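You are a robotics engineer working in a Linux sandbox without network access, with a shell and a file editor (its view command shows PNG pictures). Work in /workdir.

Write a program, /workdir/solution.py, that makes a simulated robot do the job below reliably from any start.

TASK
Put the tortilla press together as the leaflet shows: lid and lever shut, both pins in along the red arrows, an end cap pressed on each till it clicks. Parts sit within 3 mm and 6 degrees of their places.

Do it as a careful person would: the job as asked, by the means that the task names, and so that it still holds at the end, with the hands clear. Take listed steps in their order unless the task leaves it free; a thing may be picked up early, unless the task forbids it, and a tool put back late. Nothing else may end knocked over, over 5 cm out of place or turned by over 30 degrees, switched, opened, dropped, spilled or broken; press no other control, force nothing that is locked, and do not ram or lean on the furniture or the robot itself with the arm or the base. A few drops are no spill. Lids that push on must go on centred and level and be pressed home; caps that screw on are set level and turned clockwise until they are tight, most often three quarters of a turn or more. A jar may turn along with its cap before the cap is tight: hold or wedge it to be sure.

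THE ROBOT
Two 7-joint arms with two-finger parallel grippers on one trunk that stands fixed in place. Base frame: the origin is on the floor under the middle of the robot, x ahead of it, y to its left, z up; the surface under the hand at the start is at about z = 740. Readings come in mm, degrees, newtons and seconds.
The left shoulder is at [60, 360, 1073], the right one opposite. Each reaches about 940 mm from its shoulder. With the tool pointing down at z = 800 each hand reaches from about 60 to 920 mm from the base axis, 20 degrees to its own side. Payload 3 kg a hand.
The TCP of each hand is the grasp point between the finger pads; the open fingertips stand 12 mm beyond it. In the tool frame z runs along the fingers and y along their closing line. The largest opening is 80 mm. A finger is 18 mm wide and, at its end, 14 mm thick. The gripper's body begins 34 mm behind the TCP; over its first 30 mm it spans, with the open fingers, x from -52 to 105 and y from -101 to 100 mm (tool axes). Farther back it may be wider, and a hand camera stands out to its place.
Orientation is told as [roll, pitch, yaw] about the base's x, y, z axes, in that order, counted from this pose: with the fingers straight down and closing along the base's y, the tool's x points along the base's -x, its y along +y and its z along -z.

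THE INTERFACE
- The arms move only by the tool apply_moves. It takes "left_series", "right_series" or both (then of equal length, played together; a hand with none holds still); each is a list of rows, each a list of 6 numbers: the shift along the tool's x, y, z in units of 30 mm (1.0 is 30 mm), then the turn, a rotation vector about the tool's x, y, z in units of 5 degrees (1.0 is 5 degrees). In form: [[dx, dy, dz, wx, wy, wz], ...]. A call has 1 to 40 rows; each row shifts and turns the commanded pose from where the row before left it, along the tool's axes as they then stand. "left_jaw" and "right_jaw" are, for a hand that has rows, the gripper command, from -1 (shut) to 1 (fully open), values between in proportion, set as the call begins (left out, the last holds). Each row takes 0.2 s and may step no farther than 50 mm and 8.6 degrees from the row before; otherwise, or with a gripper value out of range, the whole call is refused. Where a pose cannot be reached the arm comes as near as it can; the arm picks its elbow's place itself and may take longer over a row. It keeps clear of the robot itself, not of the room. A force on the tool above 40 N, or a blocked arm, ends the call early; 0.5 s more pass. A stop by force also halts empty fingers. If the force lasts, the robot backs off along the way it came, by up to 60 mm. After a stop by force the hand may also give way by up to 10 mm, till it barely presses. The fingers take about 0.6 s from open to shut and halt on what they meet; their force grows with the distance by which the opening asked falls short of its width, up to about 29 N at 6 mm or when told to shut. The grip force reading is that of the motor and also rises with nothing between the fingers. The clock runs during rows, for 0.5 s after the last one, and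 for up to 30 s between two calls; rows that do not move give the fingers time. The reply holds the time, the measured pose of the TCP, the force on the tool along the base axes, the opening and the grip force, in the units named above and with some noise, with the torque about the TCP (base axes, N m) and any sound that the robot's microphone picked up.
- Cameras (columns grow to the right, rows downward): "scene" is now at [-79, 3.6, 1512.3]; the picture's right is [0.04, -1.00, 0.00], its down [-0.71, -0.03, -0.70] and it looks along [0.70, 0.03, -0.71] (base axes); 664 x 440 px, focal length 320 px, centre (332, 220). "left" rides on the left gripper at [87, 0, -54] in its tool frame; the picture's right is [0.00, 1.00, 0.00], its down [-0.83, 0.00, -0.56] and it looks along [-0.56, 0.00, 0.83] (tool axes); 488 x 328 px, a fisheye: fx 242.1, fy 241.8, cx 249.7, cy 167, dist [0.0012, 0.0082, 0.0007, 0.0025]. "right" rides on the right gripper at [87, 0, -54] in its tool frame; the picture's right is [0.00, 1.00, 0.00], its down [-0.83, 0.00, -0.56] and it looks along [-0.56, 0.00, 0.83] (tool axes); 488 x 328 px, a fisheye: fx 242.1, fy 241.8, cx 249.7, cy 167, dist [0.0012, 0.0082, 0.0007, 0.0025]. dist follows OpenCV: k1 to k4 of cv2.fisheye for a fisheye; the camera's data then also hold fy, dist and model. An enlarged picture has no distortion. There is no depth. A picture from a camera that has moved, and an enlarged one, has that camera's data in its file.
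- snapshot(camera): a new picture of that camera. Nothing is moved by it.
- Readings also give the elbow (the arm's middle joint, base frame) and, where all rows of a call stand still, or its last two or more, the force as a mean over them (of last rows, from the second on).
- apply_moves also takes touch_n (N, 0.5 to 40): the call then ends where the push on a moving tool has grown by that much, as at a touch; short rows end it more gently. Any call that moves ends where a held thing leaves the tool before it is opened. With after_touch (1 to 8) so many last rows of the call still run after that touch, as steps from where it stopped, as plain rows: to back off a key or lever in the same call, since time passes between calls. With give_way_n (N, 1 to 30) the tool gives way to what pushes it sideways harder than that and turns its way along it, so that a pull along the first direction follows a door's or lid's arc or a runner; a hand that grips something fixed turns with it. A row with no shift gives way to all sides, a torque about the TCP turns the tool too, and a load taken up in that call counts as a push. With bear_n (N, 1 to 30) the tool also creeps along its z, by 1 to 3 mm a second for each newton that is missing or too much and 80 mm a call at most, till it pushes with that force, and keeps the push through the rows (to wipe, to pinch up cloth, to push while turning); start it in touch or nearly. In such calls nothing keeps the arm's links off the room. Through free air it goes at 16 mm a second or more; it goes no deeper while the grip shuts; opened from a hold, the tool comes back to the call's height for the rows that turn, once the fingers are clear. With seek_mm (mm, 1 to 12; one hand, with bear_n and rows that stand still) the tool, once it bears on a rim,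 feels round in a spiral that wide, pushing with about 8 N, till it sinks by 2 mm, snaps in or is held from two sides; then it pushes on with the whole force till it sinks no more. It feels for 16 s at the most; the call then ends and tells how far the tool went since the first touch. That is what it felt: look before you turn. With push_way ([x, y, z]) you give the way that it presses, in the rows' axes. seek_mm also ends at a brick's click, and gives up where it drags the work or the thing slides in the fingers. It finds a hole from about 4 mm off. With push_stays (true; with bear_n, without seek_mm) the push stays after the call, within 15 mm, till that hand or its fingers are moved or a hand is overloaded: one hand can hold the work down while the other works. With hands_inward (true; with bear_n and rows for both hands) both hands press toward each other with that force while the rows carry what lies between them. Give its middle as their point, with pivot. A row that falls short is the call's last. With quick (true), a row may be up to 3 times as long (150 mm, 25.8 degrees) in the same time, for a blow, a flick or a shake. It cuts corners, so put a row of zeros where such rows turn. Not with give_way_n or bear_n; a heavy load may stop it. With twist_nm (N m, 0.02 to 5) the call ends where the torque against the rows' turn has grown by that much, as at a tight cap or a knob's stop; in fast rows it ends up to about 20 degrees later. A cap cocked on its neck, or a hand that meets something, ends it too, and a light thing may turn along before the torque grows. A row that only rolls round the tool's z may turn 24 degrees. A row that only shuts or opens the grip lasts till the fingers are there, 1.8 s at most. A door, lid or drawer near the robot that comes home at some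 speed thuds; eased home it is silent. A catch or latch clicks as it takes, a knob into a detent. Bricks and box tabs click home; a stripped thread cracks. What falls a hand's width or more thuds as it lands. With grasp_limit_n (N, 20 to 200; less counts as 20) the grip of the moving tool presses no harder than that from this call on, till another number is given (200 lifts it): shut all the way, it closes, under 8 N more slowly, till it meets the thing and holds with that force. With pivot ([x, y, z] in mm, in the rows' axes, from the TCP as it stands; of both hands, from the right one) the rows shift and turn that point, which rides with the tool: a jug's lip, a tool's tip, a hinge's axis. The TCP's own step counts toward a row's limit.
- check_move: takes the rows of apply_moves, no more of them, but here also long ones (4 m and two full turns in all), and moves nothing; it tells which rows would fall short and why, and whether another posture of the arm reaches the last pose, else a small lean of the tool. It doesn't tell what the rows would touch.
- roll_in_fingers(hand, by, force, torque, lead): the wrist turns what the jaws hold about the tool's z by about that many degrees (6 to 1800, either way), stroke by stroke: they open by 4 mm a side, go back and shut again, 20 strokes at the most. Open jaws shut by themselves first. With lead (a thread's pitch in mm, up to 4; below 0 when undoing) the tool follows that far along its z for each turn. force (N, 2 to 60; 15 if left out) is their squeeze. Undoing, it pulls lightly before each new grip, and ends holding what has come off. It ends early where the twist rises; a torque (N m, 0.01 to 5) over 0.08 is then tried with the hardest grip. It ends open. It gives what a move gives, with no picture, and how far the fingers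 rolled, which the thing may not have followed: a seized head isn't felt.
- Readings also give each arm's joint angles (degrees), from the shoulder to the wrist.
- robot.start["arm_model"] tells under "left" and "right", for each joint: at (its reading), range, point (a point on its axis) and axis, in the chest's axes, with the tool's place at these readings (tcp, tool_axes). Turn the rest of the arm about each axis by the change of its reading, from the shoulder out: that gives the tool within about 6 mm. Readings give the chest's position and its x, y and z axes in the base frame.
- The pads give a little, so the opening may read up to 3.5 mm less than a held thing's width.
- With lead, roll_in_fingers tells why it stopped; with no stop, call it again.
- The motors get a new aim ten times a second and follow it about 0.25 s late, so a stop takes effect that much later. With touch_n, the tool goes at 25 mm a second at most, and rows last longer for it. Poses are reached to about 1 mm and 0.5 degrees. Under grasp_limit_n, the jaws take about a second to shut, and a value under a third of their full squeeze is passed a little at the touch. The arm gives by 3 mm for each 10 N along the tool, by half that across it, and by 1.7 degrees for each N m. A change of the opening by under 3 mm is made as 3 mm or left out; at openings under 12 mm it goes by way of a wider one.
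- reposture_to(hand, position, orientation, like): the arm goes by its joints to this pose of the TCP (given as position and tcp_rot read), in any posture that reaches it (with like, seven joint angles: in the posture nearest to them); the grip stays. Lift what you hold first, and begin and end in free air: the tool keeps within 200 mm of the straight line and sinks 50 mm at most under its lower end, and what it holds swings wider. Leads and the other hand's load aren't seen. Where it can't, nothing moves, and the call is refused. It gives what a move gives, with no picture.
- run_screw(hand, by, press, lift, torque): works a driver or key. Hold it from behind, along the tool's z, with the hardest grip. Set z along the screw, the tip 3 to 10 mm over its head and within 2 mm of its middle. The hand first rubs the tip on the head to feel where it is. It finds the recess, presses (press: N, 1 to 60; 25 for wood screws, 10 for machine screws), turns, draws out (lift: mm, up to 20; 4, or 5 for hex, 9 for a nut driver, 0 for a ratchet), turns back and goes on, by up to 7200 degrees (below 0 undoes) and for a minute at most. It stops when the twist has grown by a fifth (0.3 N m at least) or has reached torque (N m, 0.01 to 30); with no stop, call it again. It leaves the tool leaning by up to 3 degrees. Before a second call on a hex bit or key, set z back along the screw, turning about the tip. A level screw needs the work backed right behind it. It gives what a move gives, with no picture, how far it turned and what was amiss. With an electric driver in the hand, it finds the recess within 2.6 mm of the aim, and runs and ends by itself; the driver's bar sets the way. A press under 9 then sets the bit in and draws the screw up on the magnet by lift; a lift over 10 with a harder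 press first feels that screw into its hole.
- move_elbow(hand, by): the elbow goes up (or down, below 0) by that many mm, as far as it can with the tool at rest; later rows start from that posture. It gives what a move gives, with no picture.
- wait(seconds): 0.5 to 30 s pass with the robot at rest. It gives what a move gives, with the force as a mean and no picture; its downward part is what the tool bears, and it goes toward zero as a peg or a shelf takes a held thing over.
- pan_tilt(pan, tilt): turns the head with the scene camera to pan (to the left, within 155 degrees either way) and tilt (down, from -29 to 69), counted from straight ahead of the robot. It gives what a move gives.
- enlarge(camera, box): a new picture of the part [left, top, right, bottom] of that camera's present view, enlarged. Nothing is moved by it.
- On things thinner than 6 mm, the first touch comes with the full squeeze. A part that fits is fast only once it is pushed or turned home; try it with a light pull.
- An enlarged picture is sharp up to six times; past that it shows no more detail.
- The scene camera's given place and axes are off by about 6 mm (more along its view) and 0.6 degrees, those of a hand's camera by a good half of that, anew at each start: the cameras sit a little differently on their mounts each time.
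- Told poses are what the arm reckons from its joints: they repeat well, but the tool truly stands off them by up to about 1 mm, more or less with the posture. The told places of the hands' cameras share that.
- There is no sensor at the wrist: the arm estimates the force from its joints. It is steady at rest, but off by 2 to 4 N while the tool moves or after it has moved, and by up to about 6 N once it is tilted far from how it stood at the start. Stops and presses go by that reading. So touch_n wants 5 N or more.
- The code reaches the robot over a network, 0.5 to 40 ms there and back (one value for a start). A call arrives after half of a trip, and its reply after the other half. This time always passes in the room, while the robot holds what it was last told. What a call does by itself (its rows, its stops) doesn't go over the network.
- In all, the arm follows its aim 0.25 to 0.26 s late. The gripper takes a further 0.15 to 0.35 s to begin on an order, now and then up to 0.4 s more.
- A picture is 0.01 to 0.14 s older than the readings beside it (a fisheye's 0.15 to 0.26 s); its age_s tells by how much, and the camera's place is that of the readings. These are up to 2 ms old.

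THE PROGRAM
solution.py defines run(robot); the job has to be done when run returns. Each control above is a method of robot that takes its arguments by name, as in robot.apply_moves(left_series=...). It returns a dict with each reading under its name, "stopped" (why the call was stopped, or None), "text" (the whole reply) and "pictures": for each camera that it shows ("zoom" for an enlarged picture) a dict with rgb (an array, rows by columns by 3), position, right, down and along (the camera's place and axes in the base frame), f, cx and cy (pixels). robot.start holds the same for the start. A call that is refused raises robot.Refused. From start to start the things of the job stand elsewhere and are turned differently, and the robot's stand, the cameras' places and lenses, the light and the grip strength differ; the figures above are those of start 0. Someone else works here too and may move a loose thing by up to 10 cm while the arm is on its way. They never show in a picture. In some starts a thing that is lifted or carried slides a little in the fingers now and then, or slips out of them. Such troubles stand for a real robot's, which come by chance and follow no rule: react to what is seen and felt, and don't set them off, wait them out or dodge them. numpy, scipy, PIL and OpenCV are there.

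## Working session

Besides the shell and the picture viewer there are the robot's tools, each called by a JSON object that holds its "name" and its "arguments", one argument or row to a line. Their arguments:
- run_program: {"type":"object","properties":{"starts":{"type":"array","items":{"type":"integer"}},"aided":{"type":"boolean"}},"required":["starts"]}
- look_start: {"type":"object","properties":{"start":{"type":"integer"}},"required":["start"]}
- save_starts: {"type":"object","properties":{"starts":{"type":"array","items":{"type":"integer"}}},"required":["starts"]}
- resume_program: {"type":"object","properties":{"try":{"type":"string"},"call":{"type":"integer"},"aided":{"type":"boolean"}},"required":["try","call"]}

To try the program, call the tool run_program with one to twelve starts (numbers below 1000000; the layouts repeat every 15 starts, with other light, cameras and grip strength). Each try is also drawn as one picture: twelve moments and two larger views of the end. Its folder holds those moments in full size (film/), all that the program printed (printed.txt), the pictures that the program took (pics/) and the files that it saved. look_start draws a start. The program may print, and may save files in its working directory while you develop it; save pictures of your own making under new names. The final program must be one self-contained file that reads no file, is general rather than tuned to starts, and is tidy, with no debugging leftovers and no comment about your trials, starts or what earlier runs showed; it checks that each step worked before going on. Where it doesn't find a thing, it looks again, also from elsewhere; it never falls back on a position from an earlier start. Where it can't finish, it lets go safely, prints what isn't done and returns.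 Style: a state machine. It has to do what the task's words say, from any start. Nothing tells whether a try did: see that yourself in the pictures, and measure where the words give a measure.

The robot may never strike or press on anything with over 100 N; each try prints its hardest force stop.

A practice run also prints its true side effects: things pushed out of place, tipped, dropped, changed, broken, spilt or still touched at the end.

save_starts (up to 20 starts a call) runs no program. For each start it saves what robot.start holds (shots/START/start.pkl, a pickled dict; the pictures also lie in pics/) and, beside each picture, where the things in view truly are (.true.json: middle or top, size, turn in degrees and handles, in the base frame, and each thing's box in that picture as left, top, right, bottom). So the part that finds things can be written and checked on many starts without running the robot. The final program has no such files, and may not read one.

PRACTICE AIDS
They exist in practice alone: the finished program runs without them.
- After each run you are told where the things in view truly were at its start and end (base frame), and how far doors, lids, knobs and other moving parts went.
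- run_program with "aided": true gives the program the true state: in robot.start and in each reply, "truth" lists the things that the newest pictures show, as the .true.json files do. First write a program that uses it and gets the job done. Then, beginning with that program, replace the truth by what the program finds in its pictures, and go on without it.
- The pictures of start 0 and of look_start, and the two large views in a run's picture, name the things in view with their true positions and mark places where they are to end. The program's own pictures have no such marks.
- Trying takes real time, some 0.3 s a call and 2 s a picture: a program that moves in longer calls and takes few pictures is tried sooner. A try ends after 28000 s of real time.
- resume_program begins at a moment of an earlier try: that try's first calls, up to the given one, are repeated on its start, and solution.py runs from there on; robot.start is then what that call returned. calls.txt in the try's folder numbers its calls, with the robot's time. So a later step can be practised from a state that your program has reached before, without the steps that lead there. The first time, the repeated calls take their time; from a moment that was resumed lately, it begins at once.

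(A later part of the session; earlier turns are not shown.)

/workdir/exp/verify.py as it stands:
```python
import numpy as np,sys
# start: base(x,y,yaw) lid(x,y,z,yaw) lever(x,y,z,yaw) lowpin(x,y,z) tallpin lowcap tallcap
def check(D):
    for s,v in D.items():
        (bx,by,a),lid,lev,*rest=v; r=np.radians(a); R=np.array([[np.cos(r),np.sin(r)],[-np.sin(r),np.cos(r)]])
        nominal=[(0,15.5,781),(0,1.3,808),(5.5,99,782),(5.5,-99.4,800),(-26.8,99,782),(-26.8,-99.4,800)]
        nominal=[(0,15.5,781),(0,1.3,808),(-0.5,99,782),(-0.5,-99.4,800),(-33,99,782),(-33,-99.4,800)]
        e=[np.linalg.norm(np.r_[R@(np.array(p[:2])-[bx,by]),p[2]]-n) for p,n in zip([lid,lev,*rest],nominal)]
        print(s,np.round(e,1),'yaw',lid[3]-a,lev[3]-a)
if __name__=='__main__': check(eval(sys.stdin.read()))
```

{"name": "run_program", "arguments": {
  "starts": [294,295,296,297,298,299,300,301,302,303,304,305],
  "aided": false
}}

```text
start 294: the program ran to its end; ended at 815 s after 533 calls; force stops 0; side effects: none; picture: runs/068_start294/film.png
truly, at the start (base frame, mm): press base middle [696.0, 95.0, 776.0], turned -59.0 degrees; press lid middle [772.0, 374.0, 753.0], turned 137.0 degrees; press lever middle [874.0, -268.0, 762.0], turned 13.0 degrees; hinge pin middle [668.0, -92.0, 770.0], turned -6.0 degrees; hinge pin middle [737.0, -99.0, 770.0], turned -6.0 degrees; end cap middle [591.0, 343.0, 769.0], turned 176.0 degrees; end cap middle [587.0, 283.0, 769.0], turned 176.0 degrees; cap rest middle [590.0, 313.0, 751.0], turned -94.0 degrees; pin rest middle [702.0, -98.0, 755.0], turned -96.0 degrees; lever rest middle [809.0, -276.0, 751.0], turned -57.0 degrees
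truly, at the end (base frame, mm): press base middle [666.0, 99.0, 776.0], turned -109.0 degrees; press lid middle [681.0, 95.0, 781.0], turned -109.0 degrees; press lever middle [667.0, 100.0, 808.0], turned -109.0 degrees; hinge pin middle [760.0, 67.0, 782.0], turned -19.0 degrees; hinge pin middle [572.0, 131.0, 800.0], turned -19.0 degrees; end cap middle [583.0, 162.0, 800.0], turned 161.0 degrees; end cap middle [770.0, 98.0, 782.0], turned 161.0 degrees; cap rest middle [589.0, 313.0, 751.0], turned -94.0 degrees
The lid lies 0.5 mm and the lever 0.1 mm off the middle.
The press is put together.

start 295: the program ran to its end; ended at 806 s after 531 calls; force stops 0; side effects: none; picture: runs/068_start295/film.png
truly, at the start (base frame, mm): press base middle [727.0, 59.0, 776.0], turned 88.0 degrees; press lid middle [811.0, 302.0, 753.0], turned -87.0 degrees; press lever middle [712.0, -249.0, 762.0], turned -82.0 degrees; hinge pin middle [654.0, -121.0, 770.0], turned 9.0 degrees; hinge pin middle [723.0, -110.0, 770.0], turned 9.0 degrees; end cap middle [650.0, 334.0, 769.0], turned 161.0 degrees; end cap middle [631.0, 277.0, 769.0], turned 161.0 degrees; pin rest middle [689.0, -118.0, 755.0], turned -81.0 degrees; lever rest middle [718.0, -280.0, 751.0], turned -64.0 degrees; cap rest middle [642.0, 305.0, 751.0], turned -109.0 degrees
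truly, at the end (base frame, mm): press base middle [663.0, 81.0, 776.0], turned -110.0 degrees; press lid middle [678.0, 75.0, 781.0], turned -109.0 degrees; press lever middle [665.0, 80.0, 808.0], turned -109.0 degrees; hinge pin middle [570.0, 114.0, 800.0], turned -20.0 degrees; hinge pin middle [757.0, 48.0, 782.0], turned -20.0 degrees; end cap middle [581.0, 145.0, 800.0], turned 160.0 degrees; end cap middle [768.0, 79.0, 782.0], turned -19.0 degrees; cap rest middle [640.0, 305.0, 751.0], turned -109.0 degrees
The lid lies 0.2 mm and the lever 0.6 mm off the middle.
The press is put together.

start 296: the program ran to its end; ended at 798 s after 516 calls; force stops 0; side effects: none; picture: runs/068_start296/film.png
truly, at the start (base frame, mm): press base middle [724.0, 103.0, 776.0], turned -101.0 degrees; press lid middle [791.0, 362.0, 753.0], turned 93.0 degrees; press lever middle [789.0, -313.0, 765.0], turned -13.0 degrees; hinge pin middle [712.0, -98.0, 770.0], turned -8.0 degrees; hinge pin middle [782.0, -108.0, 770.0], turned -8.0 degrees; end cap middle [589.0, 351.0, 769.0], turned -178.0 degrees; end cap middle [591.0, 291.0, 769.0], turned -178.0 degrees; cap rest middle [591.0, 321.0, 751.0], turned -88.0 degrees; pin rest middle [746.0, -105.0, 755.0], turned -98.0 degrees; lever rest middle [783.0, -266.0, 751.0], turned -64.0 degrees
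truly, at the end (base frame, mm): press base middle [658.0, 115.0, 776.0], turned -118.0 degrees; press lid middle [672.0, 108.0, 781.0], turned -117.0 degrees; press lever middle [660.0, 115.0, 808.0], turned -118.0 degrees; hinge pin middle [746.0, 69.0, 782.0], turned -28.0 degrees; hinge pin middle [571.0, 161.0, 800.0], turned -28.0 degrees; end cap middle [586.0, 190.0, 800.0], turned 152.0 degrees; end cap middle [761.0, 98.0, 782.0], turned 153.0 degrees; cap rest middle [589.0, 321.0, 751.0], turned -88.0 degrees; yellow tin middle [650.0, -780.0, 749.0], turned -84.0 degrees
The lid lies 0.1 mm and the lever 0.5 mm off the middle.
The press is put together.

start 297: the program ran to its end; ended at 910 s after 575 calls; force stops 0; side effects: none; picture: runs/068_start297/film.png
truly, at the start (base frame, mm): press base middle [699.0, 27.0, 776.0], turned 136.0 degrees; press lid middle [826.0, 324.0, 753.0], turned 122.0 degrees; press lever middle [919.0, -179.0, 756.0], turned 20.0 degrees; hinge pin middle [711.0, -190.0, 770.0], turned 1.0 degrees; hinge pin middle [781.0, -188.0, 770.0], turned 1.0 degrees; end cap middle [631.0, 292.0, 769.0], turned 176.0 degrees; end cap middle [627.0, 232.0, 769.0], turned 176.0 degrees; cap rest middle [629.0, 262.0, 751.0], turned -94.0 degrees; pin rest middle [746.0, -192.0, 755.0], turned -89.0 degrees; lever rest middle [800.0, -311.0, 751.0], turned -92.0 degrees
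truly, at the end (base frame, mm): press base middle [662.0, 77.0, 776.0], turned -112.0 degrees; press lid middle [677.0, 71.0, 781.0], turned -112.0 degrees; press lever middle [664.0, 77.0, 808.0], turned -111.0 degrees; hinge pin middle [754.0, 40.0, 782.0], turned -22.0 degrees; hinge pin middle [571.0, 114.0, 800.0], turned -22.0 degrees; end cap middle [583.0, 144.0, 800.0], turned 158.0 degrees; end cap middle [767.0, 70.0, 782.0], turned 156.0 degrees; cap rest middle [629.0, 262.0, 751.0], turned -93.0 degrees; blue salsa cup middle [369.0, 820.0, 763.0], turned 90.0 degrees
Setback: the lever had to be laid down elsewhere first.
The lid lies 0.5 mm and the lever 0.7 mm off the middle.
The press is put together.

start 298: the program ran to its end; ended at 834 s after 545 calls; force stops 0; side effects: none; picture: runs/068_start298/film.png
truly, at the start (base frame, mm): press base middle [756.0, 115.0, 776.0], turned 91.0 degrees; press lid middle [792.0, 332.0, 753.0], turned -120.0 degrees; press lever middle [746.0, -267.0, 762.0], turned 58.0 degrees; hinge pin middle [724.0, -33.0, 770.0], turned -25.0 degrees; hinge pin middle [787.0, -63.0, 770.0], turned -25.0 degrees; end cap middle [589.0, 347.0, 769.0], turned -161.0 degrees; end cap middle [609.0, 290.0, 769.0], turned -161.0 degrees; cap rest middle [600.0, 319.0, 751.0], turned -71.0 degrees; lever rest middle [715.0, -220.0, 751.0], turned -63.0 degrees; pin rest middle [754.0, -50.0, 755.0], turned -115.0 degrees
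truly, at the end (base frame, mm): press base middle [628.0, 135.0, 776.0], turned -119.0 degrees; press lid middle [641.0, 127.0, 781.0], turned -119.0 degrees; press lever middle [629.0, 135.0, 808.0], turned -119.0 degrees; hinge pin middle [714.0, 87.0, 782.0], turned -29.0 degrees; hinge pin middle [541.0, 183.0, 800.0], turned -29.0 degrees; end cap middle [557.0, 212.0, 800.0], turned 151.0 degrees; end cap middle [730.0, 116.0, 782.0], turned 151.0 degrees; cap rest middle [599.0, 318.0, 751.0], turned -70.0 degrees; yellow tin middle [650.0, -730.0, 749.0], turned -84.0 degrees
Setback: the lid had to be laid down elsewhere first.
The lid lies 0.7 mm and the lever 0.1 mm off the middle.
The press is put together.

start 299: the program ran to its end; ended at 768 s after 494 calls; force stops 0; side effects: none; picture: runs/068_start299/film.png
truly, at the start (base frame, mm): press base middle [777.0, 219.0, 776.0], turned -67.0 degrees; press lid middle [786.0, 520.0, 753.0], turned 163.0 degrees; press lever middle [728.0, -235.0, 762.0], turned -152.0 degrees; hinge pin middle [720.0, 37.0, 770.0], turned -2.0 degrees; hinge pin middle [789.0, 34.0, 770.0], turned -2.0 degrees; end cap middle [583.0, 310.0, 769.0], turned 165.0 degrees; end cap middle [567.0, 252.0, 769.0], turned 165.0 degrees; cap rest middle [576.0, 281.0, 751.0], turned -105.0 degrees; pin rest middle [754.0, 33.0, 755.0], turned -92.0 degrees; lever rest middle [803.0, -173.0, 751.0], turned -70.0 degrees
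truly, at the end (base frame, mm): press base middle [666.0, 150.0, 776.0], turned -89.0 degrees; press lid middle [682.0, 150.0, 781.0], turned -89.0 degrees; press lever middle [667.0, 150.0, 808.0], turned -90.0 degrees; hinge pin middle [765.0, 152.0, 782.0], turned -179.0 degrees; hinge pin middle [567.0, 149.0, 800.0], turned 1.0 degrees; end cap middle [566.0, 182.0, 800.0], turned -179.0 degrees; end cap middle [764.0, 185.0, 782.0], turned -179.0 degrees; cap rest middle [576.0, 281.0, 751.0], turned -105.0 degrees; yellow tin middle [650.0, -730.0, 749.0], turned -84.0 degrees
The lid lies 0.2 mm and the lever 0.8 mm off the middle.
The press is put together.

start 300: the program ran to its end; ended at 916 s after 605 calls; force stops 1, the hardest at 40 N; side effects: none; picture: runs/068_start300/film.png
truly, at the start (base frame, mm): press base middle [773.0, 83.0, 776.0], turned -74.0 degrees; press lid middle [771.0, 356.0, 753.0], turned -139.0 degrees; press lever middle [582.0, -324.0, 756.0], turned -156.0 degrees; hinge pin middle [781.0, -113.0, 770.0], turned 17.0 degrees; hinge pin middle [847.0, -92.0, 770.0], turned 17.0 degrees; end cap middle [574.0, 327.0, 769.0], turned 169.0 degrees; end cap middle [563.0, 269.0, 769.0], turned 169.0 degrees; lever rest middle [667.0, -282.0, 751.0], turned -123.0 degrees; cap rest middle [569.0, 298.0, 751.0], turned -101.0 degrees; pin rest middle [814.0, -105.0, 755.0], turned -73.0 degrees
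truly, at the end (base frame, mm): press base middle [665.0, 59.0, 776.0], turned -99.0 degrees; press lid middle [680.0, 56.0, 781.0], turned -99.0 degrees; press lever middle [666.0, 60.0, 808.0], turned -100.0 degrees; hinge pin middle [763.0, 44.0, 782.0], turned -9.0 degrees; hinge pin middle [567.0, 76.0, 800.0], turned -9.0 degrees; end cap middle [572.0, 108.0, 800.0], turned 171.0 degrees; end cap middle [768.0, 77.0, 782.0], turned 171.0 degrees; cap rest middle [569.0, 298.0, 751.0], turned -101.0 degrees; lever rest middle [667.0, -281.0, 751.0], turned -123.0 degrees
Setback: the left arm was stopped: stopped in row 1 (left hand): the force on the tool passed its limit at 40 N (the readings are from after the stop); the commanded pose is now the measured one.
Setback: the lid had to be laid down elsewhere first.
Setback: the lid slipped out of the left hand.
The lid lies 0.8 mm and the lever 0.0 mm off the middle.
The press is put together.

start 301: the program ran to its end; ended at 872 s after 548 calls; force stops 0; side effects: none; picture: runs/068_start301/film.png
truly, at the start (base frame, mm): press base middle [695.0, 24.0, 776.0], turned 93.0 degrees; press lid middle [830.0, 322.0, 753.0], turned 38.0 degrees; press lever middle [839.0, -282.0, 762.0], turned 115.0 degrees; hinge pin middle [740.0, -150.0, 770.0], turned -3.0 degrees; hinge pin middle [809.0, -154.0, 770.0], turned -3.0 degrees; end cap middle [649.0, 369.0, 769.0], turned 159.0 degrees; end cap middle [627.0, 313.0, 769.0], turned 159.0 degrees; cap rest middle [639.0, 341.0, 751.0], turned -111.0 degrees; lever rest middle [743.0, -269.0, 751.0], turned -98.0 degrees; pin rest middle [774.0, -155.0, 755.0], turned -93.0 degrees
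truly, at the end (base frame, mm): press base middle [663.0, 43.0, 776.0], turned -110.0 degrees; press lid middle [678.0, 39.0, 781.0], turned -110.0 degrees; press lever middle [665.0, 43.0, 808.0], turned -110.0 degrees; hinge pin middle [756.0, 9.0, 782.0], turned -20.0 degrees; hinge pin middle [570.0, 78.0, 800.0], turned -20.0 degrees; end cap middle [768.0, 40.0, 782.0], turned 159.0 degrees; end cap middle [582.0, 109.0, 800.0], turned 160.0 degrees; cap rest middle [639.0, 341.0, 751.0], turned -111.0 degrees
Setback: the lever had to be laid down elsewhere first.
The lid lies 0.7 mm and the lever 0.3 mm off the middle.
The press is put together.

start 302: the program ran to its end; ended at 804 s after 533 calls; force stops 0; side effects: none; picture: runs/068_start302/film.png
truly, at the start (base frame, mm): press base middle [727.0, 147.0, 776.0], turned 0.0 degrees; press lid middle [764.0, 426.0, 753.0], turned 88.0 degrees; press lever middle [678.0, -259.0, 760.0], turned 104.0 degrees; hinge pin middle [610.0, -33.0, 770.0], turned -2.0 degrees; hinge pin middle [680.0, -35.0, 770.0], turned -2.0 degrees; end cap middle [596.0, 389.0, 769.0], turned 164.0 degrees; end cap middle [579.0, 332.0, 769.0], turned 164.0 degrees; cap rest middle [588.0, 360.0, 751.0], turned -106.0 degrees; pin rest middle [644.0, -36.0, 755.0], turned -92.0 degrees; lever rest middle [663.0, -199.0, 751.0], turned -109.0 degrees
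truly, at the end (base frame, mm): press base middle [684.0, 115.0, 776.0], turned -109.0 degrees; press lid middle [698.0, 110.0, 781.0], turned -109.0 degrees; press lever middle [685.0, 115.0, 808.0], turned -109.0 degrees; hinge pin middle [590.0, 147.0, 800.0], turned -19.0 degrees; hinge pin middle [777.0, 83.0, 782.0], turned -19.0 degrees; end cap middle [601.0, 179.0, 800.0], turned 161.0 degrees; end cap middle [788.0, 114.0, 782.0], turned 160.0 degrees; cap rest middle [587.0, 361.0, 751.0], turned -107.0 degrees; yellow tin middle [650.0, -730.0, 749.0], turned -84.0 degrees
The lid lies 0.2 mm and the lever 0.4 mm off the middle.
The press is put together.

start 303: the program ran to its end; ended at 850 s after 539 calls; force stops 0; side effects: none; picture: runs/068_start303/film.png
truly, at the start (base frame, mm): press base middle [784.0, 143.0, 776.0], turned -97.0 degrees; press lid middle [809.0, 424.0, 753.0], turned 158.0 degrees; press lever middle [801.0, -329.0, 755.0], turned -37.0 degrees; hinge pin middle [720.0, -69.0, 770.0], turned 2.0 degrees; hinge pin middle [790.0, -66.0, 770.0], turned 2.0 degrees; end cap middle [570.0, 331.0, 769.0], turned 173.0 degrees; end cap middle [562.0, 272.0, 769.0], turned 173.0 degrees; cap rest middle [567.0, 301.0, 751.0], turned -97.0 degrees; pin rest middle [754.0, -70.0, 755.0], turned -88.0 degrees; lever rest middle [830.0, -312.0, 751.0], turned -113.0 degrees
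truly, at the end (base frame, mm): press base middle [628.0, 134.0, 776.0], turned -109.0 degrees; press lid middle [643.0, 129.0, 781.0], turned -108.0 degrees; press lever middle [630.0, 133.0, 808.0], turned -109.0 degrees; hinge pin middle [723.0, 103.0, 782.0], turned -19.0 degrees; hinge pin middle [535.0, 166.0, 800.0], turned -19.0 degrees; end cap middle [545.0, 197.0, 800.0], turned 161.0 degrees; end cap middle [733.0, 134.0, 782.0], turned 161.0 degrees; cap rest middle [567.0, 301.0, 751.0], turned -97.0 degrees
The lid lies 0.1 mm and the lever 1.2 mm off the middle.
The press is put together.

start 304: the program ran to its end; ended at 801 s after 510 calls; force stops 0; side effects: none; picture: runs/068_start304/film.png
truly, at the start (base frame, mm): press base middle [741.0, 70.0, 776.0], turned -94.0 degrees; press lid middle [734.0, 292.0, 753.0], turned -175.0 degrees; press lever middle [654.0, -312.0, 756.0], turned -117.0 degrees; hinge pin middle [701.0, -109.0, 770.0], turned -17.0 degrees; hinge pin middle [768.0, -129.0, 770.0], turned -17.0 degrees; end cap middle [569.0, 359.0, 769.0], turned -173.0 degrees; end cap middle [577.0, 299.0, 769.0], turned -173.0 degrees; cap rest middle [574.0, 329.0, 751.0], turned -82.0 degrees; lever rest middle [710.0, -238.0, 751.0], turned -87.0 degrees; pin rest middle [733.0, -121.0, 755.0], turned -107.0 degrees
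truly, at the end (base frame, mm): press base middle [665.0, 79.0, 776.0], turned -109.0 degrees; press lid middle [680.0, 74.0, 781.0], turned -109.0 degrees; press lever middle [667.0, 78.0, 808.0], turned -110.0 degrees; hinge pin middle [759.0, 47.0, 782.0], turned -19.0 degrees; hinge pin middle [572.0, 112.0, 800.0], turned -19.0 degrees; end cap middle [583.0, 143.0, 800.0], turned 161.0 degrees; end cap middle [770.0, 78.0, 783.0], turned 161.0 degrees; cap rest middle [574.0, 329.0, 751.0], turned -82.0 degrees
The lid lies 0.1 mm and the lever 0.9 mm off the middle.
The press is put together.

start 305: the program ran to its end; ended at 793 s after 512 calls; force stops 0; side effects: none; picture: runs/068_start305/film.png
truly, at the start (base frame, mm): press base middle [697.0, 47.0, 776.0], turned 86.0 degrees; press lid middle [787.0, 282.0, 753.0], turned 50.0 degrees; press lever middle [830.0, -179.0, 758.0], turned 9.0 degrees; hinge pin middle [653.0, -136.0, 770.0], turned 19.0 degrees; hinge pin middle [720.0, -114.0, 770.0], turned 19.0 degrees; end cap middle [580.0, 319.0, 769.0], turned -179.0 degrees; end cap middle [581.0, 259.0, 769.0], turned -179.0 degrees; cap rest middle [581.0, 289.0, 751.0], turned -89.0 degrees; pin rest middle [687.0, -128.0, 755.0], turned -71.0 degrees; lever rest middle [757.0, -310.0, 751.0], turned -72.0 degrees
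truly, at the end (base frame, mm): press base middle [664.0, 61.0, 776.0], turned -99.0 degrees; press lid middle [680.0, 58.0, 781.0], turned -100.0 degrees; press lever middle [666.0, 61.0, 808.0], turned -99.0 degrees; hinge pin middle [567.0, 77.0, 800.0], turned -9.0 degrees; hinge pin middle [762.0, 45.0, 782.0], turned -9.0 degrees; end cap middle [572.0, 110.0, 800.0], turned 171.0 degrees; end cap middle [768.0, 77.0, 782.0], turned 170.0 degrees; cap rest middle [581.0, 289.0, 751.0], turned -89.0 degrees
The lid lies 0.4 mm and the lever 0.0 mm off the middle.
The press is put together.
```

```bash
cd /workdir && python3 exp/verify.py <<'E'
{294:[(666,99,-109),(681,95,781,-109),(667,100,808,-109),(760,67,782),(572,131,800),(770,98,782),(583,162,800)],
295:[(663,81,-110),(678,75,781,-109),(665,80,808,-109),(757,48,782),(570,114,800),(768,79,782),(581,145,800)],
296:[(658,115,-118),(672,108,781,-117),(660,115,808,-118),(746,69,782),(571,161,800),(761,98,782),(586,190,800)],
297:[(662,77,-112),(677,71,781,-112),(664,77,808,-111),(754,40,782),(571,114,800),(767,70,782),(583,144,800)],
298:[(628,135,-119),(641,127,781,-119),(629,135,808,-119),(714,87,782),(541,183,800),(730,116,782),(557,212,800)],
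299:[(666,150,-89),(682,150,781,-89),(667,150,808,-90),(765,152,782),(567,149,800),(764,185,782),(566,182,800)],
300:[(665,59,-99),(680,56,781,-99),(666,60,808,-100),(763,44,782),(567,76,800),(768,77,782),(572,108,800)],
301:[(663,43,-110),(678,39,781,-110),(665,43,808,-110),(756,9,782),(570,78,800),(768,40,782),(582,109,800)],
302:[(684,115,-109),(698,110,781,-109),(685,115,808,-109),(777,83,782),(590,147,800),(788,114,782),(601,179,800)],
303:[(628,134,-109),(643,129,781,-108),(630,133,808,-109),(723,103,782),(535,166,800),(733,134,782),(545,197,800)],
304:[(665,79,-109),(680,74,781,-109),(667,78,808,-110),(759,47,782),(572,112,800),(770,78,783),(583,143,800)],
305:[(664,61,-99),(680,58,781,-100),(666,61,808,-99),(762,45,782),(567,77,800),(768,77,782),(572,110,800)]}
E
cat runs/068_start300/printed.txt; grep -n -i "stop" runs/068_start300/calls.txt | head; sed -n 1,70p runs/068_start300/calls.txt | cut -c1-200
```

```text
294 [1.1 1.4 0.3 0.9 0.4 0.6] yaw 0 0
295 [0.8 1.  0.9 1.5 1.1 1. ] yaw 1 1
296 [0.4 1.  0.4 1.2 0.4 0.8] yaw 1 0
297 [0.7 0.9 0.4 1.2 1.  1.2] yaw 0 1
298 [0.7 0.6 0.9 0.7 0.6 0.1] yaw 0 0
299 [0.6 0.3 0.2 0.5 0.5 0.7] yaw 0 -1
300 [0.7 1.2 0.1 1.  0.9 0.9] yaw 0 -1
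301 [1.4 0.9 0.6 0.6 0.7 1.5] yaw 0 0
302 [0.7 0.5 0.8 0.9 0.4 0.5] yaw 0 0
303 [0.3 1.  1.4 1.2 1.2 0.6] yaw 1 0
304 [0.3 1.  0.3 0.8 1.2 1.3] yaw 0 -1
305 [0.9 0.7 1.  1.1 1.5 1.3] yaw -1 0
Setback: the left arm was stopped: stopped in row 1 (left hand): the force on the tool passed its limit at 40 N (the readings are from after the stop); the commanded pose is now the measured one.
Setback: the lid had to be laid down elsewhere first.
Setback: the lid slipped out of the left hand.
The lid lies 0.8 mm and the lever 0.0 mm off the middle.
The press is put together.
1 2.9 s apply_moves
2 4.0 s reposture_to
3 7.2 s apply_moves
4 8.2 s wait
5 8.2 s snapshot
6 8.2 s enlarge
7 8.3 s enlarge
8 8.3 s enlarge
9 8.3 s enlarge
10 8.4 s enlarge
11 8.4 s enlarge
12 16.1 s apply_moves
13 17.2 s wait
14 17.2 s enlarge
15 19.3 s apply_moves
16 20.3 s wait
17 20.3 s enlarge
18 22.8 s apply_moves
19 23.8 s wait
20 23.9 s enlarge
21 26.7 s apply_moves
22 27.7 s wait
23 27.7 s enlarge
24 30.1 s apply_moves
25 31.1 s wait
26 31.1 s enlarge
27 32.1 s wait
28 32.2 s enlarge
29 36.2 s apply_moves
30 37.3 s reposture_to
31 41.8 s apply_moves
32 42.8 s wait
33 42.9 s enlarge
34 45.0 s apply_moves
35 46.0 s wait
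36 46.0 s enlarge
37 47.9 s apply_moves
38 48.9 s wait
39 48.9 s enlarge
40 51.6 s apply_moves
41 52.6 s wait
42 52.6 s enlarge
43 54.9 s apply_moves
44 56.0 s wait
45 56.0 s enlarge
46 57.0 s wait
47 57.0 s enlarge
48 62.0 s apply_moves
49 63.0 s wait
50 63.0 s snapshot
51 63.0 s enlarge
52 63.0 s enlarge
53 63.1 s enlarge
54 63.1 s enlarge
55 63.1 s enlarge
56 63.2 s enlarge
57 68.6 s apply_moves
58 72.5 s apply_moves
59 73.5 s wait
60 73.6 s enlarge
61 80.7 s apply_moves
62 81.7 s wait
63 81.7 s enlarge
64 85.7 s apply_moves
65 86.8 s apply_moves
66 88.0 s apply_moves
67 89.1 s apply_moves
68 90.2 s apply_moves
69 91.2 s wait
70 91.3 s enlarge
```

View /workdir/runs/068_start300/film.png

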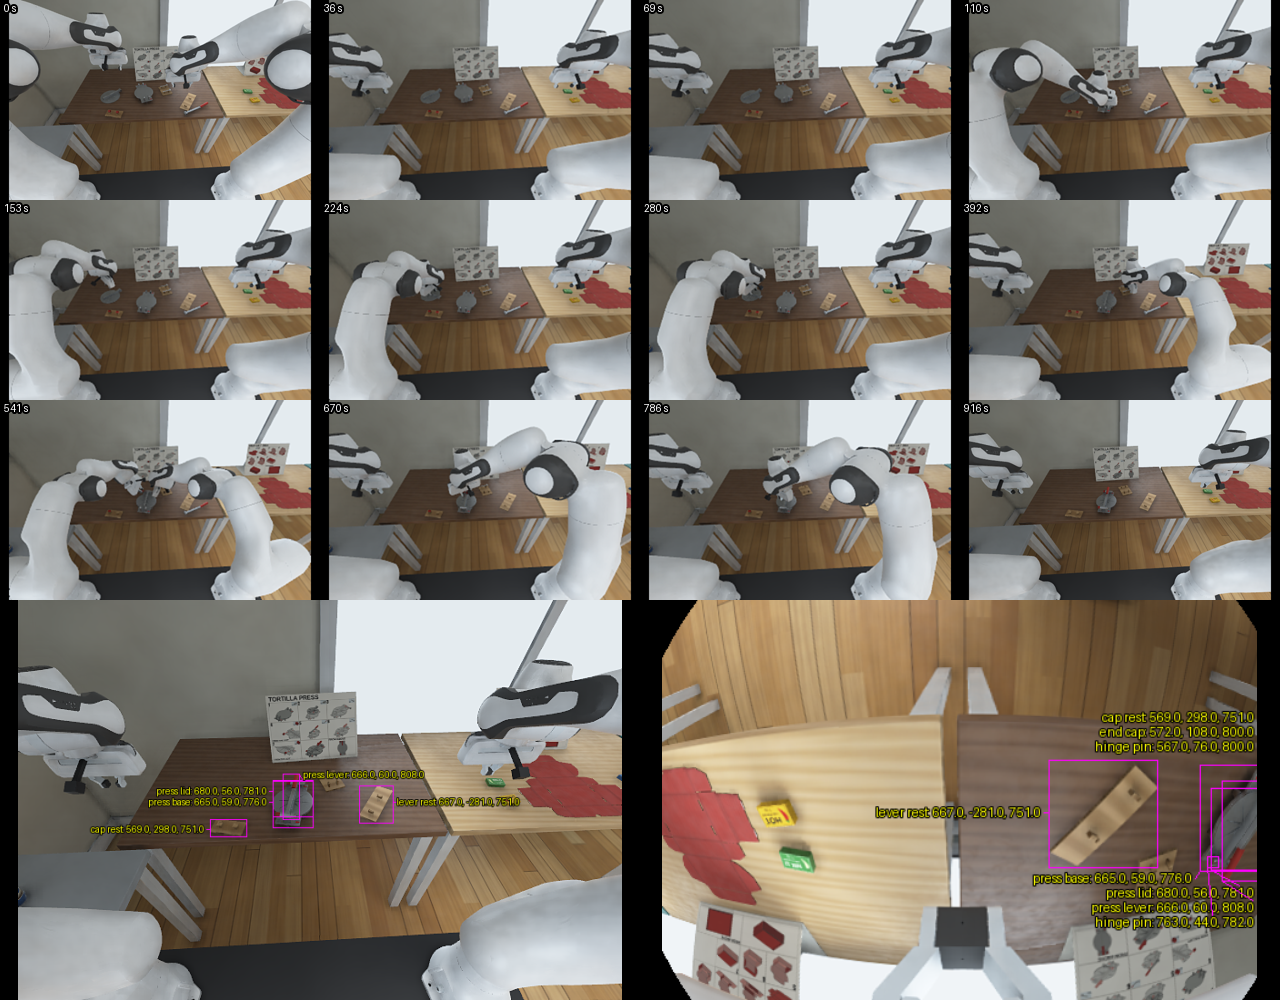

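```bash
cd /workdir && cmp solution.py runs/068_start305/solution.py && echo "same as tested" ; grep -n -i -E "truth|open\(|imwrite|\.save|pickle|debug|trial|start [0-9]|earlier run|TODO|np\.load" solution.py; grep -n "^import\|^from" solution.py; grep -n "print(" solution.py; sed -n 1,40p solution.py; grep -h Setback runs/067_start*/printed.txt runs/068_start*/printed.txt | cut -c1-70 | sort | uniq -c; grep -l "put together" runs/067_start*/printed.txt runs/068_start*/printed.txt | wc -l
```

```text
same as tested
7:import contextlib
8:import copy
9:import functools
10:import heapq
11:import itertools
12:import math
14:import cv2
15:import numpy as np
16:from scipy.spatial import ConvexHull
17:from scipy.spatial.transform import Rotation
1874:        print("Not done: " + ", ".join(left) + "." if left else "The press is put together.")
1877:        print(f"Setback: {reason}.")
2177:        print("The lid lies {:.1f} mm and the lever {:.1f} mm off the middle.".format(*np.abs(askew)))
2196:                print(f"Setback: {trouble}.")
"""Puts the tortilla press together in the leaflet's order: lid, pin, end cap, then lever, pin, end cap.

Things are found by fitting models of their outlines to the pictures. The base is slid to where both hands reach
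its hinges; each part is then taken, lined up by the hand's camera, fitted by touch, and looked at in its seat.
The state machine is the class Job. Lengths are in mm, angles in degrees and forces in newtons.
"""
import contextlib
import copy
import functools
import heapq
import itertools
import math

import cv2
import numpy as np
from scipy.spatial import ConvexHull
from scipy.spatial.transform import Rotation

# ---------------------------------------------------------------- geometry

EX, EY, EZ = np.eye(3)
DOWN = np.diag([-1.0, 1.0, -1.0])       # tool axes with the fingers straight down


def unit(v):
    v = np.asarray(v, float)
    return v / np.maximum(np.linalg.norm(v, axis=-1, keepdims=True), 1e-12)


def norm(v):
    return float(np.linalg.norm(v))


def wrap(angle):
    return (angle + 180.0) % 360.0 - 180.0


def turn(vector):
    """Rotation matrix of a rotation vector in degrees."""
    return cv2.Rodrigues(np.radians(np.asarray(vector, float)))[0]
      1 Setback: the left arm was stopped: stopped in row 1 (left hand): the f
      5 Setback: the lever had to be laid down elsewhere first.
      1 Setback: the lever slipped out of the right hand.
      4 Setback: the lid had to be laid down elsewhere first.
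      2 Setback: the lid is not where it was seen.
      1 Setback: the lid slipped out of the left hand.
24
```

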